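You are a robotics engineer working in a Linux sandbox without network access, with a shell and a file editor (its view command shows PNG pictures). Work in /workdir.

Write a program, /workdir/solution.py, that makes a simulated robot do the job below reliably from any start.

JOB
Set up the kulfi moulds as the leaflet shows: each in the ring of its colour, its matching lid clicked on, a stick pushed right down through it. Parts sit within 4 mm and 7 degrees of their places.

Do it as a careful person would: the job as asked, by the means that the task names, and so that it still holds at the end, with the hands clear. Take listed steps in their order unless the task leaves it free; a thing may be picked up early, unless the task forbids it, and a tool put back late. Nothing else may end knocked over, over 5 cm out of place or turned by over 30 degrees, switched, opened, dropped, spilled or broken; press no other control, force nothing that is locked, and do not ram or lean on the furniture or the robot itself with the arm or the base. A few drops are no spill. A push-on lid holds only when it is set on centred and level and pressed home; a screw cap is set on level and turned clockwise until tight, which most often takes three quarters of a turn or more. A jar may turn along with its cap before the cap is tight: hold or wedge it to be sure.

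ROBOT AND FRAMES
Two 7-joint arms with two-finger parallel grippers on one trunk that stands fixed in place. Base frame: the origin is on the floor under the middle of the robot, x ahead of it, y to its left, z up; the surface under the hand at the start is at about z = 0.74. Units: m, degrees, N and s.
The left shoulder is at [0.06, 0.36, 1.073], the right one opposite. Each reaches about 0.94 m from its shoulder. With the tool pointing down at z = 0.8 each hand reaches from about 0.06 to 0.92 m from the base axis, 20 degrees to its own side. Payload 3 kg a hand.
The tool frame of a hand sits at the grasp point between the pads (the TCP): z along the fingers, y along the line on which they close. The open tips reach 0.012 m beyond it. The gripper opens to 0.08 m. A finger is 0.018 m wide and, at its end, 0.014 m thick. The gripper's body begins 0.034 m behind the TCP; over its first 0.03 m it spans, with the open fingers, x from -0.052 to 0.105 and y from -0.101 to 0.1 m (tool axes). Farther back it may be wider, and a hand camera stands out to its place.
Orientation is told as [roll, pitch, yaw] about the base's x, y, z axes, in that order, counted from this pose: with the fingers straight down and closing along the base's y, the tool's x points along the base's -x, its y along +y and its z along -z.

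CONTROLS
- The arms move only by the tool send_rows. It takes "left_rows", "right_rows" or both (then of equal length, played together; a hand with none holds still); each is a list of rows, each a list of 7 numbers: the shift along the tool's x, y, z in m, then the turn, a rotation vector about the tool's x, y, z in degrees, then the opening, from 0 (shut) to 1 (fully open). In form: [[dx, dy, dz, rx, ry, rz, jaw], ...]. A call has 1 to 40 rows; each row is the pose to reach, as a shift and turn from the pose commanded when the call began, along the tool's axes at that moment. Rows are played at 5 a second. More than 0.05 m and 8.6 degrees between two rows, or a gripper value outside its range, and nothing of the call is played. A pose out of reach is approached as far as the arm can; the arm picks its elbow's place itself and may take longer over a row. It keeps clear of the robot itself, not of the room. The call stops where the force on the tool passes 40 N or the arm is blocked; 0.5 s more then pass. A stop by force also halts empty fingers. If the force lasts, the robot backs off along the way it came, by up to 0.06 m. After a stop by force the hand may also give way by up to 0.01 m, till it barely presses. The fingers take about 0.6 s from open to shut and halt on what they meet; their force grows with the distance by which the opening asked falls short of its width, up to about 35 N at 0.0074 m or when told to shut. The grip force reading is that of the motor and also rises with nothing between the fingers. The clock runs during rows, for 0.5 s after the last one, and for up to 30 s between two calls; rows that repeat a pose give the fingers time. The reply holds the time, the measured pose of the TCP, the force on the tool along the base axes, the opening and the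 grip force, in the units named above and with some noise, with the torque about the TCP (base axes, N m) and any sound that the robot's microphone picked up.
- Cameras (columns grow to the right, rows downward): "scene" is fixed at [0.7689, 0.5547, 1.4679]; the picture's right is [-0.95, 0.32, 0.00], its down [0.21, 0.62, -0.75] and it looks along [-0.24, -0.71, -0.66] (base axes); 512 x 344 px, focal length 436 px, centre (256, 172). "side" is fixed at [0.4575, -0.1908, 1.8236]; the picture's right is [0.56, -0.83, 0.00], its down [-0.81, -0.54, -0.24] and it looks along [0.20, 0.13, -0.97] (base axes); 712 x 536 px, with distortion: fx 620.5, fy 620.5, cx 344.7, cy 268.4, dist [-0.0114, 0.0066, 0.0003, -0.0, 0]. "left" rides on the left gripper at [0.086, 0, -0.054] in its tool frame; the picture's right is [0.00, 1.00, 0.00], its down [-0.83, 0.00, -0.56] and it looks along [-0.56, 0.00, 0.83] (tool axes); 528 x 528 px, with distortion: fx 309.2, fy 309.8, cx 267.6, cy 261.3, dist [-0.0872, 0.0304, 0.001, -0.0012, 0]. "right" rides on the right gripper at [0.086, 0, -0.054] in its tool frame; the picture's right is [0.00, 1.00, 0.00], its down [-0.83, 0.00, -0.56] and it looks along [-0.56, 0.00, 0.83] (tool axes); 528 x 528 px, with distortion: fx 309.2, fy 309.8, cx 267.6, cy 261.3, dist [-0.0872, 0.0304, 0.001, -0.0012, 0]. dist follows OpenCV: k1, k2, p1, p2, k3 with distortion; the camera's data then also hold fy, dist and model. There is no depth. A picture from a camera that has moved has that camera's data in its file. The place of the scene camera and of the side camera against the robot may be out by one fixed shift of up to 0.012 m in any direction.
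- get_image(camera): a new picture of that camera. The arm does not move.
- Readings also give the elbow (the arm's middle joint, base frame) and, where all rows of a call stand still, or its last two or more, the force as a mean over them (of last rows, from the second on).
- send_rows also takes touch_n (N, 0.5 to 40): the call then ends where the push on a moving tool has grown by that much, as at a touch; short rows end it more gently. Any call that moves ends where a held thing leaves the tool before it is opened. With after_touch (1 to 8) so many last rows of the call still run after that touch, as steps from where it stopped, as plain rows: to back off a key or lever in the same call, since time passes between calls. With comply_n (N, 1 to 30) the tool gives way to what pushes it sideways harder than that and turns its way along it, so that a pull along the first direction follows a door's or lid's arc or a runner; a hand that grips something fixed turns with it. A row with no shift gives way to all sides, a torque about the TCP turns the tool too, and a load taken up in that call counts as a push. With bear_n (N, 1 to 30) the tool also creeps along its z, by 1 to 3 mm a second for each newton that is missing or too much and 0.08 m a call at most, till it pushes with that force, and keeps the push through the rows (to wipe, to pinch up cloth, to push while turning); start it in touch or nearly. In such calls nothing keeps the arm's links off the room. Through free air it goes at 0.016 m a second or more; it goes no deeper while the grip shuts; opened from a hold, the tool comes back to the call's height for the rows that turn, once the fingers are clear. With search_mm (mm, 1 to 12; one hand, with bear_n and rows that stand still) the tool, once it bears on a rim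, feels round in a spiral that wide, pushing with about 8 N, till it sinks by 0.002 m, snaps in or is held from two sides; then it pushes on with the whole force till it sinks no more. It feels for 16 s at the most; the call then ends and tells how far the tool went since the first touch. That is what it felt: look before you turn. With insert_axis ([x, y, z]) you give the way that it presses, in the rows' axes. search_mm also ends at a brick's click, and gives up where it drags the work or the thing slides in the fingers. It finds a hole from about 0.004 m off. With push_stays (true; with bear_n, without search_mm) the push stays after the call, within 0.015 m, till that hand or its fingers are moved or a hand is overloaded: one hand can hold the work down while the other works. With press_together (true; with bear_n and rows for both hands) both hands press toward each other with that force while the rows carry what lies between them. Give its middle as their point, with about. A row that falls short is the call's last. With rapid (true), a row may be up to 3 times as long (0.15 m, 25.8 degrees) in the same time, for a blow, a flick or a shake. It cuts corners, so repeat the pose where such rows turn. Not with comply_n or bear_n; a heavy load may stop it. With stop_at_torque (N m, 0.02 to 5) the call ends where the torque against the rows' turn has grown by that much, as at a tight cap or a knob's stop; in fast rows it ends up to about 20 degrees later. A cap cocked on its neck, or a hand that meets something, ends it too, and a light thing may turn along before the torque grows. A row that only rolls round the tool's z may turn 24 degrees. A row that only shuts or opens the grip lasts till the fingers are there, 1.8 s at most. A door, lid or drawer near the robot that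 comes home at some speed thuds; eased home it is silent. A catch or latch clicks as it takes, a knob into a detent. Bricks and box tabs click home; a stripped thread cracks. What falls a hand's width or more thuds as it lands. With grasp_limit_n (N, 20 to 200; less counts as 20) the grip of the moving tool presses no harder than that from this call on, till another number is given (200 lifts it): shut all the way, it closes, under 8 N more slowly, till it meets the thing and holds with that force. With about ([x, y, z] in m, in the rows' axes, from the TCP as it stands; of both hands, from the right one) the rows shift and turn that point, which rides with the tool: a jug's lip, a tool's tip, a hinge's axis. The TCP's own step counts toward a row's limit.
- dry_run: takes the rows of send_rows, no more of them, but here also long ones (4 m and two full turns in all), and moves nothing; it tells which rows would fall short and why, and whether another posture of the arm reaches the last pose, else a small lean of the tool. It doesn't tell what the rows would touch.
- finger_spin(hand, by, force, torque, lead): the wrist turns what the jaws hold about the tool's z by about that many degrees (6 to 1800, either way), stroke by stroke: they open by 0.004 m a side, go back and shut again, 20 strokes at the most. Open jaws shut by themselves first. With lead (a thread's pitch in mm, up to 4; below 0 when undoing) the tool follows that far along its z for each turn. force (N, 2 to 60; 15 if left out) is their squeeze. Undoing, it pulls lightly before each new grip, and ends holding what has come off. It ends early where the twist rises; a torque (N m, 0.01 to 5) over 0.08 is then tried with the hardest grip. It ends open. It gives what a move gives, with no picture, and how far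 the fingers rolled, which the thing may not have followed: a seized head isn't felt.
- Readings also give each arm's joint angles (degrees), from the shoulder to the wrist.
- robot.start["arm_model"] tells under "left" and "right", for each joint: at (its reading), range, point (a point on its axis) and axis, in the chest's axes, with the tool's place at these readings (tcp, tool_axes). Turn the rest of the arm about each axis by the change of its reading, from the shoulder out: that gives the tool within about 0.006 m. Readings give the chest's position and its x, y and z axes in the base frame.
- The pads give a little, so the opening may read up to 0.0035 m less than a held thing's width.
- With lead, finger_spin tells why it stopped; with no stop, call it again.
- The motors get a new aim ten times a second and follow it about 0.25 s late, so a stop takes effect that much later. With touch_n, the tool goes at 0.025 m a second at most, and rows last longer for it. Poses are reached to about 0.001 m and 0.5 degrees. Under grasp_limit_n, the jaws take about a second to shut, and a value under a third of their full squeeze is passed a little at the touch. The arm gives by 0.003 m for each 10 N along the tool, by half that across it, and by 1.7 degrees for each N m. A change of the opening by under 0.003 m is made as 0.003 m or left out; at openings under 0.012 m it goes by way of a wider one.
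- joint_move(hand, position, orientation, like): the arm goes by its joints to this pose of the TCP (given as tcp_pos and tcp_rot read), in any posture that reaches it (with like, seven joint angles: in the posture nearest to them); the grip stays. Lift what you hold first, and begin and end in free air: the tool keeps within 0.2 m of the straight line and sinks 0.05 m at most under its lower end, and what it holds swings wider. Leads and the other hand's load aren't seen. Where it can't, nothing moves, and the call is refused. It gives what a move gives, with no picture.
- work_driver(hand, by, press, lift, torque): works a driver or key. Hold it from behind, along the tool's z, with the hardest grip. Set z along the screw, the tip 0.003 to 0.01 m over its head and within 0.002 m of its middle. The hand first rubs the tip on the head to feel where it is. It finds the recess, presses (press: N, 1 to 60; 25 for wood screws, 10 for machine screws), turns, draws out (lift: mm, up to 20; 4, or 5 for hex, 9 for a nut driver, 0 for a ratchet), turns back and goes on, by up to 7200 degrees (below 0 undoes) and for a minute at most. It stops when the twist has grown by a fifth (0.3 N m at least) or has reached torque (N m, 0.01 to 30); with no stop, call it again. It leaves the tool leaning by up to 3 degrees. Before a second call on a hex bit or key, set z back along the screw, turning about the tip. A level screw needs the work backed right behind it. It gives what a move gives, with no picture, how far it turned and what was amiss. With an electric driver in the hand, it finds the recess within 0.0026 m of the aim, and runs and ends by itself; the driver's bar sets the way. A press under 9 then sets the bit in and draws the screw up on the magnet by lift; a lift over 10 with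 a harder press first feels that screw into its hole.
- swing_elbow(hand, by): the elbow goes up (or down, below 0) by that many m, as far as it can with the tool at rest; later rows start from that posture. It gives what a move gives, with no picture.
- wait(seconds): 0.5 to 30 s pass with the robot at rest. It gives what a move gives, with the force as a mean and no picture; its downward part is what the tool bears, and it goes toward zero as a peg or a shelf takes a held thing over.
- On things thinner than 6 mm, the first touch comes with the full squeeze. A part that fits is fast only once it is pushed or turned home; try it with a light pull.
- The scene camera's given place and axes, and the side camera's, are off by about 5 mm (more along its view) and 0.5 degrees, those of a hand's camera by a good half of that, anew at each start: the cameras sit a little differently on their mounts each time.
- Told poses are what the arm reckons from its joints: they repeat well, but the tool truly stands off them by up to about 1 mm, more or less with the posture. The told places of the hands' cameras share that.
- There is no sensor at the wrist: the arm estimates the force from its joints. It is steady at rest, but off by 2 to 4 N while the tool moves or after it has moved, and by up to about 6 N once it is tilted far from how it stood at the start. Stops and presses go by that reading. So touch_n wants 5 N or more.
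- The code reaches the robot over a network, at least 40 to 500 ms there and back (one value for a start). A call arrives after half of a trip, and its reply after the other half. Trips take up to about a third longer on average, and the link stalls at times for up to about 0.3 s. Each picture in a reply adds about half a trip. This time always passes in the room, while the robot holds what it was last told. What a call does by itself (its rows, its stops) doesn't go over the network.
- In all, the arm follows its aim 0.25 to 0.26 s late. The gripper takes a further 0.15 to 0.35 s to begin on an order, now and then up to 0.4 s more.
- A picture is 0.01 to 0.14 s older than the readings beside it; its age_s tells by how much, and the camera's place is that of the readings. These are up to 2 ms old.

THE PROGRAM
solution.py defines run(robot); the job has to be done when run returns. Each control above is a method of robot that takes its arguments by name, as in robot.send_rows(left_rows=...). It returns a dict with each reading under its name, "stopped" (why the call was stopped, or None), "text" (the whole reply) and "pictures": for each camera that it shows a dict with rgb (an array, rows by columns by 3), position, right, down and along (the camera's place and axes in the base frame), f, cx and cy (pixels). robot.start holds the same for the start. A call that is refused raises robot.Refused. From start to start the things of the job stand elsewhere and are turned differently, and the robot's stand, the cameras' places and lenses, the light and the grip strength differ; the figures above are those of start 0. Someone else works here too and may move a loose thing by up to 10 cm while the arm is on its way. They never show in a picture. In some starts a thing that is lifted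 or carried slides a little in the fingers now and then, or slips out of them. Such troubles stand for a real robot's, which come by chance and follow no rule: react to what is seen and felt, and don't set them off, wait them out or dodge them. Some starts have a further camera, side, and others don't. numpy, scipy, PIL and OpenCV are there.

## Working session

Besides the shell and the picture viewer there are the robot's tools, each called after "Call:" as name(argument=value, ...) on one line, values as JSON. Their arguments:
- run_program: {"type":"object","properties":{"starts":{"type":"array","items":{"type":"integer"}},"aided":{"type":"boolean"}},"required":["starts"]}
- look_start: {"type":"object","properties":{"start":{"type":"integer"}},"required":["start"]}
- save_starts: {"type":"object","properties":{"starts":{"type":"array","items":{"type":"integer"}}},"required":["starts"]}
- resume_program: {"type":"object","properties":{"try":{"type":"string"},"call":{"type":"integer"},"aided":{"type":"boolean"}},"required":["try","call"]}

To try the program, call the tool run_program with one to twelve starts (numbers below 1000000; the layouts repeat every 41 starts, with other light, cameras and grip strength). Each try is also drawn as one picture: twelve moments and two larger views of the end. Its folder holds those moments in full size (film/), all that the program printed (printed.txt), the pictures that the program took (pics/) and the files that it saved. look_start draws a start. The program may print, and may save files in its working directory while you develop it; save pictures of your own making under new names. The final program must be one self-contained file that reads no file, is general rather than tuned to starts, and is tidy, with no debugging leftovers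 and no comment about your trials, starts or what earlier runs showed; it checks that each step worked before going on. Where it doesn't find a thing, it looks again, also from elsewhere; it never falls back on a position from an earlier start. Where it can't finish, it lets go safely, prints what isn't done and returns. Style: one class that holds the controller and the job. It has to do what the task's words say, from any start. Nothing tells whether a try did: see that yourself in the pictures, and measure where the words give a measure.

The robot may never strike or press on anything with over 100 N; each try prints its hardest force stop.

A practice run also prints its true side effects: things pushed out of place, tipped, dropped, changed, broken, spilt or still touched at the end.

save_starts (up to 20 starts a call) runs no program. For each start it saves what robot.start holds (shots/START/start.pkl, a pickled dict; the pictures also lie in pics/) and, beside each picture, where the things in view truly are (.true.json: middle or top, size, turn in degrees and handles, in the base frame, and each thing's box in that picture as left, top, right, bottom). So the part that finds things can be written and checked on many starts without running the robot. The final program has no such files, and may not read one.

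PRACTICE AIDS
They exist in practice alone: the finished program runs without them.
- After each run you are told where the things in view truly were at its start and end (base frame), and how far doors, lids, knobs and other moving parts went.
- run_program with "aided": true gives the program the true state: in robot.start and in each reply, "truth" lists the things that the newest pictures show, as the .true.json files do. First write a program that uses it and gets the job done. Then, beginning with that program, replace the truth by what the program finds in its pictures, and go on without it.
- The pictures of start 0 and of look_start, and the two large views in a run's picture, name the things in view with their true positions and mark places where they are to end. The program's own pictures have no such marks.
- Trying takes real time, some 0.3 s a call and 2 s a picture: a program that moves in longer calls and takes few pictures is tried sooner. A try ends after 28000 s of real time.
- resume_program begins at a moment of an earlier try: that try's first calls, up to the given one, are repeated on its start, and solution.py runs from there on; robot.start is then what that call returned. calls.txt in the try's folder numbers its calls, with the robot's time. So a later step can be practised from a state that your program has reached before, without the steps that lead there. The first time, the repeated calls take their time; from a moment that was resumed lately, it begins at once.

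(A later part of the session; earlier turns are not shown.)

```bash
cd /workdir; cat src/c_move.py; cat src/z_debug.py
```

```text
    # ---------------------------------------------------------------- motion

    def measured(self, hand):
        """The tool's position, and its axes as columns."""
        turn = Rotation.from_euler("xyz", self.reading[hand + "_tcp_rot"], degrees=True)
        return np.array(self.reading[hand + "_tcp_pos"]), turn.as_matrix() @ TOOL_DOWN

    def pose(self, hand):
        position, axes = self.measured(hand)
        yaw = bearing(axes[:, 1]) - 90.0
        yaw += 360.0 * round((self.arms[hand].yaw - yaw) / 360.0)
        return np.array([*position, yaw, np.degrees(np.arctan2(axes[:, 2] @ heading(yaw), -axes[2, 2]))])

    def height(self, hand):
        return self.reading[hand + "_tcp_pos"][2]

    def push(self, hand):
        """The upward force on the tool."""
        return self.reading[hand + "_contact_force"][2]

    def send(self, hand, rows, **options):
        """Plays rows of shift and turn, and tells whether they were stopped."""
        arm = self.arms[hand]
        rows = [[*map(float, row), arm.opening / FULL_OPENING] for row in rows]
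        self.reading = self.robot.send_rows(**{hand + "_rows": rows}, **options)
        arm.yaw = self.pose(hand)[3]
        for holder in HANDS:
            if self.arms[holder].held:
                self.carry_along(holder, *self.measured(holder))
                self.check_hold(holder)
        return bool(self.reading["stopped"])

    def carry_along(self, hand, position, axes):
        """Places the held part according to a pose of the tool."""
        arm = self.arms[hand]
        arm.held.foot, arm.held.axis = position + axes @ arm.grip[0], axes @ arm.grip[1]

    def check_hold(self, hand):
        arm = self.arms[hand]
        if (self.reading[hand + "_grip_width"] < 0.5 * arm.grasp.hold.width
                or "left the tool" in (self.reading["stopped"] or "")):
            part, arm.held = arm.held, None
            part.state = "lost"
            raise RuntimeError(f"the {part.name} slipped out of the fingers")

    def follow(self, hand, way, step=0.035, **options):
        """Moves through free air along some poses, and checks that the last one is reached."""
        poses = [self.pose(hand)]
        for goal in way:
            change = goal - poses[-1]
            count = max(np.linalg.norm(change[:3]) / step, np.linalg.norm(change[3:]) / 8.0, 1.0)
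            poses.extend(np.linspace(poses[-1], goal, int(np.ceil(count)) + 1)[1:])
        poses = poses[1:] + poses[-1:]
        while poses:
            (position, axes), start = self.measured(hand), self.pose(hand)
            batch = list(itertools.takewhile(lambda pose: np.abs(pose - start)[3:].sum() < 130.0, poses[:40]))
            poses = poses[len(batch):]
            if self.send(hand, [[*(axes.T @ (pose[:3] - position)),
                                 *Rotation.from_matrix(axes.T @ tool_axes(pose)).as_rotvec(degrees=True)]
                                for pose in batch], grasp_limit_n=self.arms[hand].squeeze, **options):
                raise RuntimeError("the arm was stopped on its way")
        miss = self.pose(hand) - way[-1]
        if np.linalg.norm(miss[:3]) > 0.005 or np.abs(miss[3:]).max() > 3.0:
            raise RuntimeError("the arm fell short")

    def shift(self, hand, vector, step=0.005, **options):
        """Shifts the commanded pose without turning it, and tells whether that was stopped."""
        count = int(np.clip(np.ceil(np.linalg.norm(vector) / step), 1, 38))
        local = self.measured(hand)[1].T @ vector
        shares = np.minimum(np.arange(1, count + 3) / count, 1.0)
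        return self.send(hand, [[*(share * local), 0.0, 0.0, 0.0] for share in shares], **options)

    def travel(self, hand, goal):
        """Goes up, across and down to a pose, with the other hand out of the way."""
        self.park(other_hand(hand))
        self.go_over(hand, goal)

    def park(self, hand):
        """Takes a hand to its own side, and brings back an elbow that has drifted sideways."""
        arm = self.arms[hand]
        if arm.parked:
            return
        self.go_over(hand, np.array([0.40, 0.45 * arm.side, 1.05, 0.0, 0.0]))
        arm.parked = True
        for _ in range(3):
            if abs(self.reading[hand + "_joint angles"][2]) > 20.0:
                self.reading = self.robot.swing_elbow(hand=hand, by=0.1)

    def go_over(self, hand, goal):
        self.arms[hand].parked = False
        start = self.pose(hand)
        change = goal - start
        count = int(np.ceil(max(np.linalg.norm(change[:2]) / 0.032, np.linalg.norm(change[3:]) / 7.5, 1.0)))
        way = np.linspace(start, goal, count + 1)
        height = max(self.clear_height(hand, pose) for pose in way)
        way[:, 2] = np.linspace(max(start[2], height), max(goal[2], height), count + 1)
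        if way[0, 2] > start[2] + 0.004:
            self.follow(hand, [self.within_reach(hand, way[0])], step=0.025)
        self.follow(hand, [self.within_reach(hand, pose) for pose in way[1:]])
        if way[-1, 2] > goal[2] + 0.001:
            self.follow(hand, [self.within_reach(hand, goal)], step=0.025)

    def grip(self, part, grasp):
        """Shuts the fingers on a part, which lines up with them, and checks that they hold it."""
        hand, arm, hold = grasp.hand, self.arms[grasp.hand], grasp.hold
        arm.opening, arm.squeeze = 0.0, SHAPES[part.kind].squeeze
        for _ in range(3):
            self.send(hand, np.zeros((5, 6)), grasp_limit_n=arm.squeeze)
            if self.reading[hand + "_grasp_force"] > 14.0:
                break
        if abs(self.reading[hand + "_grip_width"] - hold.width) > min(0.005, 0.5 * hold.width):
            self.release(hand, hold.opening)
            self.shift(hand, LOW_HOVER * way_out(part, grasp), step=0.01)
            raise RuntimeError(f"the fingers did not close on the {part.name}")
        position, axes = self.measured(hand)
        covered = (position - part.foot) @ part.axis
        nearest, axis = np.array([part.foot + covered * part.axis - position, part.axis]) @ axes * [1.0, 0.0, 1.0]
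        arm.held, arm.grasp, arm.grip = part, grasp, (nearest - covered * unit(axis), unit(axis))
        part.state, part.jammed, arm.setbacks = "held", False, 0

    def release(self, hand, opening):
        arm = self.arms[hand]
        if arm.held:
            arm.held.state, arm.held = "loose", None
        arm.opening = opening
        for _ in range(3):
            self.send(hand, np.zeros((3, 6)))
            if self.reading[hand + "_grip_width"] > opening - 0.002:
                return

    def unload(self, hand, slack):
        """Eases off till the tool barely presses."""
        for _ in range(4):
            excess = self.push(hand) - slack - 2.0
            if excess < 2.0:
                return
            self.shift(hand, ARM_GIVE * excess * UP, step=0.004)

    # ---------------------------------------------------------------- planning

    def stretch(self, hand, pose):
        """How far a pose takes the wrist from the shoulder, less the arm's full span."""
        arm, along = self.arms[hand], tool_axes(pose)[:, 2]
        reach = pose[:3] - arm.length * along - arm.shoulder
        return np.linalg.norm(reach - arm.offset * unit(reach - (reach @ along) * along)) - arm.span

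    def within_reach(self, hand, pose):
        """The pose, drawn toward the shoulder as far as needed."""
        inward = unit((self.arms[hand].shoulder - pose[:3]) * [1.0, 1.0, 0.0])
        for _ in range(3):
            pose = shifted(pose, inward * max(self.stretch(hand, pose) + SPARE_REACH, 0.0))
        return pose

    def facing(self, hand, point):
        """The yaw from a shoulder to a point."""
        return bearing(point[:2] - self.arms[hand].shoulder[:2])

    def obstacles(self, parts):
        """Some parts, the fixtures and the rack as columns."""
        rack = [] if self.rack is None else [[*self.rack, *RACK_HALF_SIZE, 0.0, PLATE]]
        return [column for part in parts for column in columns(part)] + self.fixtures + rack + [FLOOR]

    def neighbours(self, part):
        """The other parts that stand or lie somewhere."""
        return [other for other in self.in_state("loose", "set") if other.name != part.name]

    def clear_height(self, hand, pose):
        """The least height at which the hand and its load pass safely over all beneath a pose."""
        arm = self.arms[hand]
        points = pose[:3] + hand_points(round(max(arm.opening, self.reading[hand + "_grip_width"]), 2)) @ tool_axes(pose).T
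        if arm.held:
            load = pose[:3] + np.vstack(solid_points(arm.held.kind, *arm.grip, 12)) @ tool_axes(pose).T
            points = np.vstack([points, load - 0.5 * SHAPES[arm.held.kind].top.depths[0] * UP])
        beside, above = column_offsets(points, self.obstacles(self.in_state("loose", "set")))
        over_moulds = points[:, 2].min() - BOARD - SHAPES["mould"].length
        return pose[2] + TRAVEL_GAP - min(above[beside < TRAVEL_GAP].min(), over_moulds)

    def pose_cost(self, hand, pose, opening, rise, parts, movable=()):
        """How awkward a working pose among some parts is, to be reached by the way rise.

        Also returns those of the movable parts that would have to make room first.
        """
        arm = self.arms[hand]
        spare = -max(self.stretch(hand, pose), self.stretch(hand, shifted(pose, rise)))
        roll = arm.side * (pose[3] - self.facing(hand, pose))
        margin = 12.0 + 1.2 * abs(pose[4] * np.sin(np.radians(roll)))
        if spare < SPARE_REACH or not arm.roll_range[0] + margin < roll < arm.roll_range[1] - margin:
            return np.inf, []
        beside, above = column_offsets(pose[:3] + hand_points(opening) @ tool_axes(pose).T, self.obstacles(parts))
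        gaps = np.hypot(np.maximum(beside, 0.0), np.maximum(above, 0.0)).min(axis=0)
        owners = [part for part in parts for _ in SHAPES[part.kind].pieces]
        blockers = {part.name: part for part, gap in zip(owners, gaps) if gap < 0.0035 and part.name in movable}
        gap = np.delete(gaps, [k for k, part in enumerate(owners) if part.name in blockers]).min()
        if gap < 0.002:
            return np.inf, []
        return ((0.012 / min(gap, 0.016)) ** 2 + max(0.0, 0.035 - spare) / 0.01 + abs(roll) / 120.0
                + DETOUR_COST * len(blockers), list(blockers.values()))

    def grasp_cost(self, part, grasp, movable=()):
        """The pose cost of a grasp; for a fallen stick, the fingertips may touch what it lies on."""
        pose = shifted(grasp_pose(part, grasp), 0.005 * UP * (grasp.hold is SHAPES["stick"].base))
        return self.pose_cost(grasp.hand, pose, grasp.hold.opening, HOVER * way_out(part, grasp),
                              self.neighbours(part), movable)

    def best_placing(self, hand, part, grip):
        """The cost and yaw of the easiest way to set a gripped part in its place."""
        shape = SHAPES[part.kind]
        parts = [other for other in self.neighbours(part) if other.state != "set" or other.ring != part.ring]
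        return min((self.pose_cost(hand, holding_pose(grip, self.seat(part), yaw), shape.top.release,
                                   shape.rise * UP, parts)[0] + abs(yaw - self.arms[hand].yaw) / 240.0, yaw)
                   for yaw in YAWS)

    def grasps(self, part):
        """The ways to take a part, each with a cost for how it lies in the fingers then."""
        shape, upright = SHAPES[part.kind], lean(part.axis) < 20.0
        holds = [(shape.top, shape.top.depths[0])] + [(shape.base, depth) for depth in shape.base.depths if not upright]
        ends = [part, reversed_part(part)] if part.kind == "stick" and not upright else [part]
        yaws = YAWS if upright else YAWS + bearing(part.axis) % 10.0
        for (hold, depth), end, yaw, tilt in itertools.product(holds, ends, yaws, TILTS):
            axis = end.axis @ tool_axes([0.0, 0.0, 0.0, yaw, tilt])
            twist, grasp = np.degrees(np.arcsin(abs(axis[1]))), SimpleNamespace(
                hold=hold, depth=depth, yaw=yaw, tilt=tilt, pitch=pitch(axis), reverse=end is not part)
            cost = abs(tilt) / 8.0 + (twist / 15.0) ** 2
            if hold is shape.top:
                fits = twist < 12.0 and abs(grasp.pitch) < 30.0
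                cost += 2.0 * np.sin(np.radians(yaw - self.holder_yaw)) ** 4 * (part.kind == "stick")
            else:
                fits = twist < 35.0 and tilt < 15.0 and abs(grasp.pitch) > 56.0 and clears_palm(end, grasp)
                cost += HAND_OVER_COST + DETOUR_COST * (grasp.pitch < 0.0) + 0.7 * hold.depths.index(depth)
            if fits:
                for hand, arm in self.arms.items():
                    yield changed(grasp, hand=hand, cost=cost + 0.7 * arm.parked + abs(yaw - arm.yaw) / 240.0)

    def plan(self, part, movable):
        """Chooses the grasp that makes taking and setting a part easiest, and names what is in its way."""
        @functools.lru_cache(maxsize=None)
        def placing(hand, angle):
            return min(self.best_placing(hand, part, top_grip(part.kind, angle))[0], DETOUR_COST)

        best, least = None, np.inf
        for grasp in sorted(self.grasps(part), key=lambda grasp: grasp.cost):
            if grasp.cost + 1.0 > least:
                break
            cost, blockers = self.grasp_cost(reversed_part(part) if grasp.reverse else part, grasp, movable)
            cost += grasp.cost
            if cost < least and grasp.hold is SHAPES[part.kind].top:
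                cost += placing(grasp.hand, round(grasp.pitch / 3.5) * 3.5)
            if cost < least:
                best, least = changed(grasp, blockers=blockers), cost
        if best is None:
            raise RuntimeError(f"no hand can get at the {part.name}")
        return best


# ======================================================================= development wrapper
import pickle as _pickle, time as _time, traceback as _tb, builtins as _bi
_Base = KulfiJob
_LOG = open("log.txt", "w")
def _log(*a): _bi.print(*a, file=_LOG, flush=True)
def _r(v, n=4): return np.round(np.asarray(v, float), n).tolist()
_fit_part = fit_part
_last = {}
def fit_part(views, part, *a, **k):
    f = _fit_part(views, part, *a, **k); _last["support"] = f.support; _last["best"] = max(_last.get("best", 0), f.support); return f
_swing = stick_swing
def stick_swing(view, tip):
    a = _swing(view, tip); _log("SWING %.1f" % a); return a
class KulfiJob(_Base):
    _n = 0; _truth = None; _drops = {}; _inject = None
    def t(self): return "%6.1f" % self.reading["time_s"]
    def send(self, hand, rows, **options):
        try:
            return super().send(hand, rows, **options)
        finally:
            r = self.reading
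            held = self.arms[hand].held
            _log(self.t(), " send", hand[0], len(rows), _r(self.pose(hand)[:3]), _r(self.pose(hand)[3:], 1), "F", r[hand + "_contact_force"], "w", r[hand + "_grip_width"], r[hand + "_grasp_force"],
                  "q", _r(r[hand + "_joint angles"], 0), ("foot %s" % _r(held.foot)) if held else "", options.get("touch_n", ""), ("STOP " + r["stopped"][:110]) if r["stopped"] else "", ("HEARD " + r["heard"]) if "heard" in r else "")
    def look(self, camera):
        reply = self.robot.get_image(camera=camera)
        self._truth = reply.get("truth")
        self._n += 1
        state = dict(camera=camera, picture=reply["pictures"][camera], truth=self._truth, reading={k: v for k, v in self.reading.items() if k not in ("pictures", "truth")},
                     job={k: v for k, v in vars(self).items() if k not in ("robot", "reading", "_truth")})
        _pickle.dump(state, open("look_%03d.pkl" % self._n, "wb"))
        _log(self.t(), " look", self._n, camera)
        return self.make_view(camera, reply["pictures"][camera])
    def err(self, part):
        if not self._truth or part.foot is None: return ""
        name = {"mould": part.colour + " mould", "lid": part.colour + " mould lid", "stick": "bamboo stick"}[part.kind]
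        c = [t for t in self._truth if t["name"] == name]
        if not c: return "(no truth)"
        t = min(c, key=lambda t: np.linalg.norm(middle(part) - t["centre"]))
        return "err %s true tilt %s" % (_r((middle(part) - t["centre"]) * 1000, 1), t["tilt"])
    def desc(self, p): return "%s %s %s lean %.0f az %.0f %s" % (p.name, p.state, None if p.foot is None else _r(middle(p)), lean(p.axis), bearing(p.axis), self.err(p))
    def measure_rack(self, hand, e=None):
        v = super().measure_rack(hand, e); e = self.arms[hand].camera_error
        _log("RACK", hand, _r(e[:3] * 1000, 2), _r(np.degrees(e[3:]), 2), "rack", _r(self.rack)); return v
    def survey(self):
        try: super().survey()
        finally:
            for p in self.parts: _log("SURVEY", self.desc(p))
    def plan(self, part, movable):
        t = _time.time(); g = super().plan(part, movable)
        _log("PLAN", part.name, g.hand, "top" if g.hold is SHAPES[part.kind].top else "BASE", "depth", g.depth, "yaw %.0f tilt %.0f pitch %.0f" % (g.yaw, g.tilt, g.pitch), "rev" if g.reverse else "", [b.name for b in g.blockers] or "", "%.1fs" % (_time.time() - t)); return g
    def sight(self, hand, part):
        before = {p.name: (p.state, p.foot) for p in self.parts}
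        try: ok = None; ok = super().sight(hand, part)
        finally: _log("SIGHT", ok, "support %.2f" % _last.get("support", -1), self.desc(part))
        for p in self.parts:
            s, f = before[p.name]
            if s != p.state or (f is not None and np.linalg.norm(f - p.foot) > 0.006):
                _log("  CHANGED", s, None if f is None else _r(f), "->", self.desc(p))
        return ok
    def search(self, part):
        t = _time.time()
        try: super().search(part)
        finally: _log("SEARCHED", self.desc(part), "%.0fs" % (_time.time() - t))
    def feel_grip(self, hand, view, near):
        arm = self.arms[hand]; g = arm.grip; _last["best"] = 0
        try: super().feel_grip(hand, view, near)
        finally:
            _log("GRIP", arm.held.name, "support %.2f" % _last["best"], "dfoot", _r((arm.grip[0] - g[0]) * 1000, 1), "dpitch %.1f" % (pitch(arm.grip[1]) - pitch(g[1])), "lean %.1f" % lean(arm.held.axis), self.err(arm.held))
    def sight_entry(self, view, part):
        e = self.entry(part); ok = super().sight_entry(view, part); b = self.beneath(part)
        _log("ENTRY", part.name, ok, _r(self.entry(part)), "moved", _r((self.entry(part) - e) * 1000, 1), ("support %.2f " % _last["support"] + self.err(b)) if b else ""); return ok
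    def sits(self, views, part):
        ok = super().sits(views, part)
        _log("SITS", part.name, ok, "support %.2f" % _last["support"], _r((part.foot - self.seat(part)) * 1000, 1), "lean %.1f" % lean(part.axis), self.err(part)); return ok
    def bear_down(self, hand, part, home, slack):
        ok = super().bear_down(hand, part, home, slack); _log("BORE", part.name, ok, "home %.4f" % home); return ok
    def put_aside(self):
        if self.holder(): _log("ASIDE", self.arms[self.holder()].held.name)
        super().put_aside()
    def hand_over(self):
        _log("HANDOVER"); super().hand_over()
    def press_home(self, part):
        _log("PRESS_HOME", self.desc(part)); super().press_home(part)
    def attempt(self, action, *arguments):
        def logged(*a):
            try: action(*a)
            except (RuntimeError, self.robot.Refused) as e:
                _log(self.t(), "SETBACK", e); raise
            except Exception:
                _log("CRASH", _tb.format_exc()); raise
        return super().attempt(logged, *arguments)
    def run(self):
        t = _time.time(); super().run(); _log(self.t(), "END", [p.name for p in self.parts if p.state != "set"], "%.0fs real" % (_time.time() - t))
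```

```bash
cd /workdir; cat src/d_job.py
```

```text
    # ---------------------------------------------------------------- finding things

    def look_at(self, hand, point, yaw, tilt=-12.0, height=0.30):
        """Takes a picture with the point in the clear part of the hand camera's view."""
        pose = np.array([point[0], point[1], BOARD + height, yaw, tilt])
        pose[:3] -= heading(yaw) * (height * np.tan(np.radians(20.0 + tilt)) - 0.086)
        if not self.arms[hand].held:
            self.arms[hand].opening = FULL_OPENING
        self.travel(hand, pose)
        return self.look(hand)

    def look_round(self, hand, point, turn=0.0):
        """Takes pictures of a place from three sides."""
        facing, side = self.facing(hand, point) + turn, self.arms[hand].side
        stops = [(facing + side * yaw, height) for yaw, height in ((-100.0, 0.19), (-20.0, 0.23), (60.0, 0.19))]
        if abs(stops[0][0] - self.arms[hand].yaw) > abs(stops[-1][0] - self.arms[hand].yaw):
            stops.reverse()
        return [self.look_at(hand, point, yaw, 0.0, height) for yaw, height in stops]

    def nearer_hand(self, point):
        return self.holder() or min(HANDS, key=lambda hand: np.linalg.norm(point[:2] - self.arms[hand].shoulder[:2])
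                                    + 0.08 * self.arms[hand].parked)

    def find_rack(self, views):
        """Seeks the rack in the given views, and then from above several places."""
        places = [np.array([0.68, y]) for y in (0.0, -0.25, 0.25, -0.45, 0.45)]
        while not self.spot_rack(views):
            if not places:
                raise RuntimeError("the rack was not found")
            views = [self.look_at(self.nearer_hand(places[0]), places.pop(0), 0.0)]

    def measure_rack(self, hand, camera_error=None):
        """Measures the rack from three sides; given a camera error, refines that too."""
        for turn in (0.0, 20.0, -20.0):
            views = self.look_round(hand, self.rack, turn)
            if self.fit_rack([without(view, self.in_state("held", "set")) for view in views],
                             (12, 8, 4, 3, 2, 2), camera_error):
                for view in views:
                    view.position, view.axes = self.true_camera(view, self.arms[hand].camera_error)
                return views
            self.find_rack(views)
        raise RuntimeError("the rack's rings could not be made out")

    def survey(self):
        """Finds the rack and all parts, and how both hand cameras really sit."""
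        self.find_rack([self.make_view(hand, self.robot.start["pictures"][hand]) for hand in HANDS])
        self.parts = [SimpleNamespace(name=f"{colour} ring's {kind}", kind=kind, ring=ring, state="lost", steps=0,
                                      colour="bamboo" if kind == "stick" else colour, foot=None, axis=UP, jammed=False)
                      for kind in SHAPES for ring, colour in enumerate(self.order)]
        views = []
        for hand in reversed(HANDS):
            views += self.measure_rack(hand, self.arms[hand].camera_error)
            views += [self.look_at(hand, self.rack[:2] + [ahead, 0.22 * self.arms[hand].side], 0.0)
                      for ahead in (0.12, -0.01)]
        self.note_sticks(views)
        for part in self.parts * 2:
            if part.kind != "stick" and part.state == "lost":
                self.locate_standing(views, part)

    def note_sticks(self, views):
        """Hands the standing sticks that are not known yet to the rings that need one."""
        known = [part for part in self.in_state("loose") if part.kind == "stick"]
        found = sorted((stick for stick in self.spot_standing_sticks(views) if all(
            np.linalg.norm(middle(stick) - middle(part)) > 0.015 for part in known)), key=lambda stick: stick.foot[1])
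        for part, stick in zip([part for part in self.in_state("lost") if part.kind == "stick"], found):
            self.note(part, stick, 0.0)
        found = sorted(found + known, key=lambda stick: stick.foot[1])
        if len(found) > 3 and not self.fixtures:
            first, last = found[0].foot, found[-1].foot
            self.holder_yaw = yaw = bearing(last - first) - 90.0
            centre = (first + last) / 2.0
            self.fixtures = [[*centre[:2], yaw, 0.014, 0.12, 0.0, BOARD + HOLDER_HEIGHT]] + [
                [*(centre + (0.185 + 0.024 * step) * heading(yaw))[:2], yaw, 0.1, 0.22, 0.0,
                 TABLE + 0.04 * (step + 1)] for step in range(7)]

    def search(self, part):
        """Looks for a lost part: where it was last, and then all over the table."""
        last = self.rack[:2] if part.foot is None else middle(part)[:2]
        places = sorted((self.rack[:2] + offset for offset in SEARCH_OFFSETS), key=lambda xy: np.linalg.norm(xy - last))
        for place in [last] + places:
            for _ in range(2):
                views = self.look_round(self.nearer_hand(place), place, 20.0 * (part.steps % 3 - 1))
                if part.kind == "stick" and part.foot is None:
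                    self.note_sticks(views)
                if part.state == "lost" and not self.locate_tumbled(views, part, place):
                    break
                if np.linalg.norm(middle(part)[:2] - place) < 0.09:
                    return
                place, part.state = middle(part)[:2], "lost"
        part.steps += MAX_STEPS // 3
        raise RuntimeError(f"the {part.name} was not found")

    def refresh(self, view, centre):
        """Checks the standing moulds and lids round a place against a view, and follows moved ones."""
        for part in self.in_state("loose"):
            if part.kind != "stick" and lean(part.axis) < 8.0 and np.linalg.norm(part.foot[:2] - centre[:2]) < 0.2:
                score, share = likeness(self.unexplained(view, part), part)
                if share > 0.6 and score < 0.45 and not self.locate_standing([view], part, 0.14) and score < 0.15:
                    part.state = "lost"

    def sight(self, hand, part):
        """Looks at a part from the hand that is about to take it; true if it is still where it was."""
        view, before = self.look(hand), middle(part)
        if part.state == "loose":
            self.refresh(view, before)
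        if part.state != "lost":
            reaches = (16, 8, 4, 2, 2) if part.state == "held" else (8, 4, 2, 2)
            if not self.note(part, fit_loose([self.unblocked(view, part)], part, 0.004, reaches), 0.4):
                if part.state == "held":
                    raise RuntimeError(f"the {part.name} could not be made out in the other hand")
                part.state = "lost"
        return part.state != "lost" and np.linalg.norm(middle(part) - before) < 0.012

    # ---------------------------------------------------------------- taking a part

    def fetch(self, part, waiting=()):
        """Takes a part and lifts it, after putting aside what is in the way."""
        movable = [other.name for other in self.neighbours(part)
                   if other.state == "loose" and other.kind != "stick" and other.name not in waiting]
        for _ in range(8):
            if part.state == "lost":
                self.search(part)
                return
            grasp = self.plan(part, movable)
            if grasp.blockers:
                self.fetch(grasp.blockers[0], [*waiting, part.name])
                self.put_aside()
                continue
            if grasp.reverse:
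                part.foot, part.axis = reversed_part(part).foot, -part.axis
            self.park(other_hand(grasp.hand))
            if self.take(part, grasp):
                self.shift(grasp.hand, (0.04 if part.kind == "stick" else 0.015) * way_out(part, grasp), step=0.008)
                return
        raise RuntimeError(f"the {part.name} could not be approached")

    def take(self, part, grasp):
        """Brings the fingers round a part, looking twice on the way, and grips; false if things have changed."""
        hand = grasp.hand

        def clear():
            return self.sight(hand, part) and self.grasp_cost(part, grasp)[0] < np.inf

        def hovering(distance):
            return shifted(grasp_pose(part, grasp), distance * way_out(part, grasp))

        self.arms[hand].opening = grasp.hold.opening
        self.go_over(hand, hovering(HOVER))
        if not clear():
            return False
        self.follow(hand, [hovering(LOW_HOVER)], step=0.015)
        if not clear():
            return False
        flat = grasp.hold is SHAPES["stick"].base
        goal, slack = hovering(-0.003 if flat else 0.0)[:3], self.push(hand)
        if self.shift(hand, goal - self.measured(hand)[0], step=0.004, touch_n=7.0):
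            if np.linalg.norm(goal - self.measured(hand)[0]) > 0.006:
                self.shift(hand, LOW_HOVER * way_out(part, grasp), step=0.01)
                raise RuntimeError(f"the hand met something on its way to the {part.name}")
            self.unload(hand, slack)
        self.grip(part, grasp)
        return True

    def holder(self):
        """The hand that holds a part, if any."""
        return next((hand for hand in HANDS if self.arms[hand].held), None)

    def hand_over(self):
        """Passes a part that is held by its base to the other hand, which takes it by its top end."""
        giver, taker = self.holder(), other_hand(self.holder())
        arm = self.arms[giver]
        part, top, held_at = arm.held, SHAPES[arm.held.kind].top, pitch(arm.grip[1])
        wanted = min(TILTS, key=lambda angle: self.best_placing(taker, part, top_grip(part.kind, angle))[0]
                     + abs(angle) / 8.0 + max(0.0, 84.0 - held_at - angle, held_at + angle - 170.0))
        tilt = np.clip((held_at + wanted) / 2.0, 42.0, 85.0)
        self.travel(giver, np.array([*MEETING_POINT, -90.0 * arm.side, tilt]))
        grasp = SimpleNamespace(hand=taker, hold=top, depth=top.depths[0], yaw=90.0 * arm.side, tilt=tilt)
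        if not self.take(part, grasp):
            raise RuntimeError(f"the {part.name} has shifted in the fingers")
        arm.held = None
        self.release(giver, arm.grasp.hold.opening)
        self.shift(giver, -0.08 * self.measured(giver)[1][:, 2], step=0.01)
        self.park(giver)

    def put_aside(self):
        """Sets the held part, if any, down on a free spot of the table before the board."""
        hand = self.holder()
        if hand is None:
            return
        arm, part = self.arms[hand], self.arms[hand].held
        others = [middle(other)[:2] for other in self.neighbours(part)]
        spot = min((self.rack[:2] + [-0.19, y] for y in np.arange(-0.36, 0.37, 0.03)),
                   key=lambda xy: abs(xy[1] - 0.12 * arm.side)
                   + 10.0 * max([0.14 - np.linalg.norm(xy - other) for other in others] + [0.0]))
        tilt = pitch(arm.grip[1]) if arm.grasp.hold is SHAPES[part.kind].top else arm.grasp.tilt
        pose = np.array([*spot, TABLE + 0.035, self.facing(hand, spot) - 90.0 * arm.side, tilt])
        load = changed(part, foot=tool_axes(pose) @ arm.grip[0], axis=tool_axes(pose) @ arm.grip[1])
        self.travel(hand, shifted(pose, -np.append(middle(load)[:2], lowest(load))))
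        slack = self.push(hand)
        self.shift(hand, -0.04 * UP, step=0.004, touch_n=6.0)
        self.unload(hand, slack)
        self.release(hand, arm.grasp.hold.opening)
        self.shift(hand, 0.07 * UP, step=0.015)
        self.sight(hand, part)

    # ---------------------------------------------------------------- setting a part

    def beneath(self, part):
        """The part that this one goes onto or into, if any."""
        index = [other.name for other in self.parts].index(part.name) - len(self.order)
        return self.parts[index] if index >= 0 else None

    def entry(self, part):
        """The middle of the opening at which a part's foot enters."""
        base = self.beneath(part)
        if base is None:
            return self.ring_centres(self.rack)[part.ring]
        return base.foot + SHAPES[base.kind].length * base.axis

    def feel_grip(self, hand, view, near):
        """Measures how the held part sits between the fingers.

        A stick's tip only stands out well enough to be used when it is near its opening.
        """
        arm, part = self.arms[hand], self.arms[hand].held
        across, closing, along = view.tool.T
        if part.kind == "stick":
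            slid = changed(part, foot=part.foot - stick_slide(view, part) * part.axis)
            fitted = fit_part([view], slid, [0.0005 * closing], [0.005 * across], view.tcp, (6, 4, 2, 2))
            swing = turned(np.radians(stick_swing(view, fitted.foot) * near) * closing)
            fitted.foot, fitted.axis = view.tcp + swing @ (fitted.foot - view.tcp), swing @ fitted.axis
        else:
            fitted = max((fit_part([view], changed(part, foot=part.foot - slide * part.axis),
                                   [0.001 * across, 0.0005 * closing, 0.003 * along], [0.04 * closing],
                                   view.tcp, (12, 8, 4, 2, 2))
                          for slide in np.arange(0.0, arm.grasp.depth, 0.007)), key=lambda fit: fit.support)
        if fitted.support < 0.35:
            raise RuntimeError(f"the {part.name} could not be made out in the fingers")
        arm.grip = ((fitted.foot - view.tcp) @ view.tool, fitted.axis @ view.tool)
        self.carry_along(hand, view.tcp, view.tool)

    def fit_seated(self, views, part):
        """Fits a part that stands in the rack, where it can only lean a little."""
        above = self.entry(part)[2] + 0.003 if part.kind == "stick" else PLATE + 0.012
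        return fit_part([self.unblocked(view, part) for view in views], part, np.diag([0.001, 0.001, 0.0004]),
                        0.02 * np.eye(3)[:2], self.ring_centres(self.rack)[part.ring], (6, 4, 2, 2), above)

    def sight_entry(self, view, part):
        """Measures the opening for a held part; false if it is not where it was."""
        base = self.beneath(part)
        if base is None:
            return self.fit_rack([without(view, self.in_state("held", "set"))], (8, 4, 2, 2))
        return self.note(base, self.fit_seated([view], base), 0.4)

    def line_up(self, hand, part):
        """Brings the held part upright just over its opening."""
        arm = self.arms[hand]
        yaw = self.best_placing(hand, part, arm.grip)[1]
        self.travel(hand, holding_pose(arm.grip, self.entry(part) + SHAPES[part.kind].hover * UP, yaw))
        view = self.look(hand)
        self.feel_grip(hand, view, near=False)
        if not self.sight_entry(view, part):
            self.inspect()
            raise RuntimeError(f"the place for the {part.name} was not as expected")
        for _ in range(4):
            self.follow(hand, [holding_pose(arm.grip, self.entry(part) + 0.007 * UP, yaw)], step=0.015)
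            self.feel_grip(hand, self.look(hand), near=True)
            offset = (self.entry(part) - part.foot) * [1.0, 1.0, 0.0]
            if np.linalg.norm(offset) < 0.002 and lean(part.axis) < 2.0:
                if np.linalg.norm(offset) > 0.0004:
                    self.shift(hand, offset)
                return
        raise RuntimeError(f"the {part.name} could not be lined up")

    def snapped(self):
        return "snap" in self.reading.get("heard", "")

    def bear_down(self, hand, part, home, slack):
        """Presses step by step till a lid snaps or a stick stands on the bottom, with the tool at the height home."""
        for _ in range(14):
            if part.kind == "lid" and self.snapped():
                break
            height, force = self.height(hand), self.push(hand)
            stopped = self.shift(hand, -np.clip(height - home - 0.002, 0.003, 0.045) * UP,
                                 step=0.001 if part.kind == "lid" else 0.004)
            stalled = height - self.height(hand) < 0.0008 and self.push(hand) > force + 2.0
            if stopped or self.push(hand) - slack > 31.0 or part.kind == "stick" and stalled and height < home + 0.003:
                break
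        snapped, left = self.snapped(), self.height(hand) - home
        self.unload(hand, slack)
        if part.kind == "stick":
            return abs(left) < 0.003
        return snapped or part.state != "held" and abs(left) < 0.0017

    def install(self, hand, part):
        """Sets the held part in its place, presses it home and lets go."""
        shape = SHAPES[part.kind]
        self.line_up(hand, part)
        slack = self.push(hand)
        self.shift(hand, (shape.entered - 0.008 - part.foot[2]) * UP, step=0.004, touch_n=6.0)
        entered = part.foot[2] < shape.entered or self.snapped()
        if not entered or part.kind == "stick" and abs(stick_swing(self.look(hand), self.entry(part)) - 1.0) > 3.5:
            self.shift(hand, (self.entry(part)[2] + 0.012 - part.foot[2]) * UP)
            raise RuntimeError(f"the {part.name} did not enter")
        home = part.kind == "mould" or self.bear_down(hand, part, self.height(hand) + shape.seat - part.foot[2], slack)
        self.release(hand, shape.top.release)
        self.shift(hand, 0.07 * UP, step=0.015)
        if not home:
            raise RuntimeError(f"the {part.name} is not surely home")
        if not self.sits([self.look(hand)], part):
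            raise RuntimeError(f"the {part.name} was not seen in its place")

    def is_entered(self, part):
        """Whether a part stands upright in its own opening."""
        return (np.linalg.norm(part.foot[:2] - self.seat(part)[:2]) < 0.005 and lean(part.axis) < 8.0
                and part.foot[2] < SHAPES[part.kind].entered + 0.004)

    def press_home(self, part):
        """Presses on the top of a lid or stick that is in its opening, with the fingers shut."""
        top, length = part.foot + SHAPES[part.kind].length * part.axis, SHAPES[part.kind].length
        parts = [other for other in self.neighbours(part) if other.ring != part.ring]
        poses = [np.array([*(top + FINGERTIP * UP + 0.004 * heading(yaw) * (part.kind == "stick")), yaw, 0.0])
                 for yaw in YAWS]
        hand, pose = min(itertools.product(HANDS, poses),
                         key=lambda way: self.pose_cost(*way, 0.0, 0.07 * UP, parts)[0] + 0.7 * self.arms[way[0]].parked)
        self.arms[hand].opening = 0.0
        self.travel(hand, shifted(pose, 0.03 * UP))
        home, slack = self.seat(part)[2] + length + FINGERTIP, self.push(hand)
        self.shift(hand, (home - 0.004 - self.height(hand)) * UP, step=0.004, touch_n=6.0)
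        pressed = self.bear_down(hand, part, home, slack)
        self.shift(hand, 0.04 * UP, step=0.01)
        if not pressed:
            part.state, part.jammed = "lost", part.kind == "lid"
            raise RuntimeError(f"the {part.name} did not go home")
        part.foot, part.axis, part.state = self.seat(part), UP, "set"

    def sits(self, views, part):
        """Whether the views show a part in its place; it counts as set if so, and else as lost."""
        fitted = self.fit_seated(views, changed(part, foot=self.seat(part), axis=UP))
        offset = middle(fitted) - self.seat(part) - SHAPES[part.kind].length / 2.0 * UP
        good = np.linalg.norm(offset) < 0.004 and lean(fitted.axis) < 7.0 and self.note(part, fitted, 0.35)
        part.state = "set" if good else "lost"
        return good

    # ---------------------------------------------------------------- the job

    def inspect(self):
        """Measures the rack anew, and checks the topmost part that was set in each ring."""
        views = self.measure_rack(self.nearer_hand(self.rack))
        for part in self.in_state("set"):
            part.foot = self.seat(part)
        for ring in range(len(self.order)):
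            for part in reversed(self.in_state("set")):
                if part.ring == ring and self.sits(views, part):
                    break

    def next_part(self):
        """The part to see to: a lost one first, and else the next in the leaflet's order."""
        due = [part for part in self.in_state("lost", "loose", "held") if part.steps < MAX_STEPS]
        ready = [part for part in due if not self.beneath(part) or self.beneath(part).state == "set"]
        lost = [part for part in due if part.state == "lost" and not self.holder()]
        return (lost + ready + [None])[0]

    def advance(self, part):
        """Takes the next step that brings a part nearer to its place."""
        hand = self.holder()
        arm = self.arms.get(hand)
        if arm and (arm.held is not part or arm.setbacks > 2):
            self.put_aside()
        elif part.state == "lost":
            self.search(part)
        elif part.state == "loose" and (not self.is_entered(part) or part.jammed):
            self.fetch(part)
        elif part.state == "loose" and part.kind == "mould":
            part.state = "set"
        elif part.state == "loose":
            self.press_home(part)
        elif arm.grasp.hold is SHAPES[part.kind].base and arm.grasp.pitch > 0.0:
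            self.hand_over()
        elif arm.grasp.hold is SHAPES[part.kind].top and self.best_placing(hand, part, arm.grip)[0] < np.inf:
            self.install(hand, part)
        else:
            self.put_aside()

    def attempt(self, action, *arguments):
        """Carries out an action, and tells whether it went without a setback."""
        try:
            action(*arguments)
            return True
        except (RuntimeError, self.robot.Refused) as setback:
            print(f"Setback: {setback}")
            for arm in self.arms.values():
                arm.setbacks += 1
            return False

    def set_up(self):
        """Works through the parts, and again after each inspection that finds something amiss."""
        for _ in range(3):
            while self.next_part():
                part = self.next_part()
                part.steps += 1
                self.attempt(self.advance, part)
            self.attempt(self.put_aside)
            if self.attempt(self.inspect) and not self.next_part():
                return

    def run(self):
        if self.attempt(self.survey) or self.attempt(self.survey):
            self.set_up()
        self.attempt(self.put_aside)
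        for hand in HANDS:
            self.attempt(self.park, hand)
        missing = [part.name for part in self.parts if part.state != "set"] if self.parts else ["everything"]
        print("Not done: " + ", ".join(missing) if missing else "All six moulds are set up.")


def run(robot):
    KulfiJob(robot).run()
```

```bash
cd /workdir; cat tools/off.py; cat tools/t_tip3.py; cat tools/t_grip.py; cat tools/t_tip.py; ls runs; nproc
```

```text
import sys,pickle,json,time,glob,os,copy
sys.path.insert(0,'/workdir/tools'); from sheet import sheet
exec(open('/workdir/clean.py').read())
def load(run,n):
    d=pickle.load(open(f'/workdir/runs/{run}/look_{n:03d}.pkl','rb'))
    job=KulfiJob.__new__(KulfiJob); vars(job).update(d['job']); job.reading=d['reading']
    view=job.make_view(d['camera'],d['picture']); view.rgb=d['picture']['rgb']; view.truth=d['truth']
    return job,view
def bgr(view): return cv2.cvtColor(view.rgb,cv2.COLOR_RGB2BGR)
def grey(m): return cv2.cvtColor(np.clip(m*255,0,255).astype(np.uint8),cv2.COLOR_GRAY2BGR)
def draw(im,view,part,col=(255,255,255)):
    for q in project(view,outline(view,part.kind,part.foot,part.axis)[0]): cv2.circle(im,tuple(np.round(q*4).astype(int)),2,col,-1,cv2.LINE_AA,2)
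    return im
def tname(part): return {"mould": part.colour + " mould", "lid": part.colour + " mould lid", "stick": "bamboo stick"}[part.kind]
def terr(part,truth):
    mid=part.foot+part.axis*SHAPES[part.kind].length/2; c=[t for t in truth if t['name']==tname(part)]
    if not c: return None
    return min((mid-t['centre'] for t in c),key=np.linalg.norm)*1000
def loadmany(run,ns,state=None):
    job,_=load(run,state or ns[-1]); views=[]
    for n in ns:
        d=pickle.load(open(f'/workdir/runs/{run}/look_{n:03d}.pkl','rb')); job.reading=d['reading']
        v=job.make_view(d['camera'],d['picture']); v.rgb=d['picture']['rgb']; v.truth=d['truth']; views.append(v)
    return job,views
LAB={'purple':(200,0,140),'pink':(200,150,255),'red':(0,0,255),'yellow':(0,230,255),'green':(0,200,0),'blue':(255,100,0)}
def labels(view):
    im=np.zeros(view.hidden.shape+(3,),np.uint8)
    for c,col in LAB.items(): im[view.masks[c]>0]=col
    return im
def fmt(v,n=3): return np.round(np.asarray(v,float),n).tolist()
exec(open('/workdir/tools/off.py').read())
im=np.full((6*150,1500,3),255,np.uint8); rng=np.random.default_rng(0)
for k in range(6):
  for c in (0,1,2):
    for lev in (0,10,20): cv2.line(im,(c*500,k*150+145-int(lev*2.3)),(c*500+490,k*150+145-int(lev*2.3)),(200,200,200))
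    for a in (-10,0,10): cv2.line(im,(c*500+250+a*12,k*150),(c*500+250+a*12,k*150+145),(200,200,200))
for run in sorted(glob.glob('runs/011*')+glob.glob('runs/010_start[47]')):
    L=open(run+'/log.txt').read().split('\n'); seen={}; name=None
    for i,l in enumerate(L):
        if l.startswith('PLAN'): name=l.split()[1] if 'stick' in l else None
        if name and ' look ' in l and L[i+1].startswith(('SWING','GRIP')):
            seen[name]=seen.get(name,0)+1
            n=int(l.split()[2]); job,v=load(run[5:],n); part=job.arms[job.holder()].held
            inside=part.foot[2]<0.846; c=2 if inside else 0 if seen[name]==1 else 1
            tip=(job.entry(part) if inside else part.foot)+0.0025*v.tool[:,0]
            ang=np.arange(-20,20,0.15); pts=np.array([v.tcp+turned(np.radians(a)*v.tool[:,1])@(tip-v.tcp) for a in ang])
            lines=project(v,pts)
            prof=np.mean([sample(v.features,lines+[s,0.0]) for s in(-1.5,0,1.5)],axis=0)
            prof=60*prof[:,:2]/(prof[:,2:]+5)
            st=np.linalg.norm(prof[6:]-prof[:-6],axis=1)
            k=job.order.index(name)
            cv2.polylines(im,[np.column_stack([c*500+250+ang[3:-3]*12,k*150+145-np.minimum(st,60)*2.3]).astype(np.int32)],False,tuple(int(x) for x in rng.integers(0,200,3))); cv2.putText(im,name,(5,k*150+15),0,0.5,(0,0,0))
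cv2.imwrite('view/plot.png',im)
exec(open('/workdir/tools/off.py').read())
res={}
for run in sorted(glob.glob('runs/009*')+glob.glob('runs/010*')):
    L=open(run+'/log.txt').read().split('\n'); seen={}
    for i,l in enumerate(L):
        if l.startswith('GRIP'):
            name=' '.join(l.split()[1:4]); seen[name]=seen.get(name,0)+1
            if seen[name]>2: continue
            n=int(L[i-1].split()[2]); job,v=load(run[5:],n); h=job.holder(); part=job.arms[h].held; g=job.arms[h].grip
            try: job.feel_grip(h,v,seen[name]==2)
            except RuntimeError as e: print(run,n,e); continue
            e=terr(part,v.truth); d=(job.arms[h].grip[0]-g[0])*1000
            if e is not None: res.setdefault((part.kind,seen[name]),[]).append([*e,*d])
            if e is not None and np.abs(e).max()>2.0 or np.abs(d).max()>2.5: print(run,n,name,fmt(e,1) if e is not None else None,fmt(d,1))
for k,r in res.items(): r=np.array(r); print(k,len(r),'mean',fmt(r.mean(0),2),'sd',fmt(r.std(0),2))
exec(open('/workdir/tools/off.py').read())
ims=[]
for a in sys.argv[1:]:
    run,ns=a.split(':')
    for n in map(int,ns.split(',')):
        job,v=load(run,n); hand=job.holder(); part=job.arms[hand].held
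        im=bgr(v); x0,x1,y0,y1=218,318,190,500; S=3
        c=cv2.resize(im[y0:y1,x0:x1],None,fx=S,fy=S,interpolation=cv2.INTER_CUBIC)
        pts=project(v,outline(v,part.kind,part.foot,part.axis)[0])
        for q in pts[::2]: cv2.circle(c,tuple(np.round((q-[x0,y0]+0.5)*S-0.5).astype(int)),1,(255,0,0),-1)
        cv2.putText(c,f"{run[-6:]}:{n}",(2,14),0,0.5,(255,255,255),1)
        ims.append(c)
cols=4
while len(ims)%cols: ims.append(ims[0]*0)
cv2.imwrite('view/looks.png',np.vstack([np.hstack(ims[i:i+cols]) for i in range(0,len(ims),cols)]))
003_start0
004_start0
005_start0
006_start0
007_start1
007_start2
007_start3
007_start4
008_start0
009_start0
009_start3
010_start1
010_start2
010_start4
010_start5
010_start6
010_start7
010_start8
010_start9
011_start10
011_start11
011_start12
011_start13
011_start14
011_start15
011_start16
011_start17
011_start18
011_start19
011_start20
011_start21
2
```

```bash
cd /workdir; python3 tools/t_tip.py 011_start17:86,91,92,93 010_start2:113,114 010_start5:157,158; grep -n "look 8[5-9]\|look 9[0-3]\|GRIP.*stick\|SWING" runs/011_start17/log.txt | sed -n 1,60p | cut -c1-220
```

```text
390:SWING -0.5
391:GRIP green ring's stick support 0.75 dfoot [-0.0, -0.1, -0.7] dpitch -0.0 lean 0.0 err [0.6, 0.9, 0.9] true tilt 0
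395:SWING -0.8
396:GRIP green ring's stick support 0.75 dfoot [-1.6, -0.0, 1.1] dpitch -0.8 lean 0.0 err [1.2, 0.6, 0.1] true tilt 0
400:SWING -1.1
424:SWING -0.7
425:GRIP yellow ring's stick support 0.59 dfoot [-0.0, -0.2, 0.8] dpitch -0.0 lean 0.7 err [0.5, 0.8, -0.3] true tilt 0
429:SWING -0.2
430:GRIP yellow ring's stick support 0.70 dfoot [-0.4, -0.0, -1.6] dpitch -0.2 lean 0.0 err [1.2, 0.8, 0.3] true tilt 0
434:SWING -1.3
460: 519.8  look 85 right
461:SWING -0.4
462:GRIP red ring's stick support 0.78 dfoot [-0.1, -0.4, 14.6] dpitch 0.0 lean 0.9 err [0.5, 0.9, 0.7] true tilt 1
465: 521.3  look 86 right
466:SWING -0.4
467:GRIP red ring's stick support 0.82 dfoot [-0.8, 0.1, 0.2] dpitch -0.4 lean 0.5 err [1.1, 1.3, 0.3] true tilt 0
470: 524.9  look 87 right
471:SWING -1.1
480: 539.1  look 88 right
484: 541.1  look 89 right
487: 543.0  look 90 right
494: 554.5  look 91 right
495:SWING -3.8
496:GRIP purple ring's stick support 0.60 dfoot [1.5, -0.1, 12.1] dpitch -0.0 lean 0.6 err [1.4, 0.9, -12.5] true tilt 0
499: 556.0  look 92 right
500:SWING -7.3
501:GRIP purple ring's stick support 0.57 dfoot [-15.5, 0.0, 17.1] dpitch -7.3 lean 7.2 err [9.9, 5.2, -27.7] true tilt 0
503: 557.5  look 93 right
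504:SWING -0.1
505:GRIP purple ring's stick support 0.85 dfoot [-0.1, -0.1, 0.8] dpitch -0.1 lean 1.3 err [6.9, 4.2, -29.7] true tilt 7
509:SWING 1.9
805:SWING -0.4
806:GRIP pink ring's stick support 0.86 dfoot [-0.0, -0.2, -0.4] dpitch 0.0 lean 0.0 err [1.3, 0.6, 0.3] true tilt 0
810:SWING -0.4
811:GRIP pink ring's stick support 0.88 dfoot [-0.7, -0.1, -0.0] dpitch -0.4 lean 0.0 err [1.5, 0.8, 0.5] true tilt 0
815:SWING -0.7
841:SWING -0.2
842:GRIP blue ring's stick support 0.92 dfoot [-0.0, 0.7, -0.1] dpitch -0.0 lean 0.9 err [0.5, 0.2, 0.2] true tilt 0
846:SWING -0.2
847:GRIP blue ring's stick support 0.86 dfoot [-0.4, -0.0, -0.0] dpitch -0.2 lean 0.1 err [0.8, -0.1, 0.9] true tilt 0
851:SWING -1.1
```

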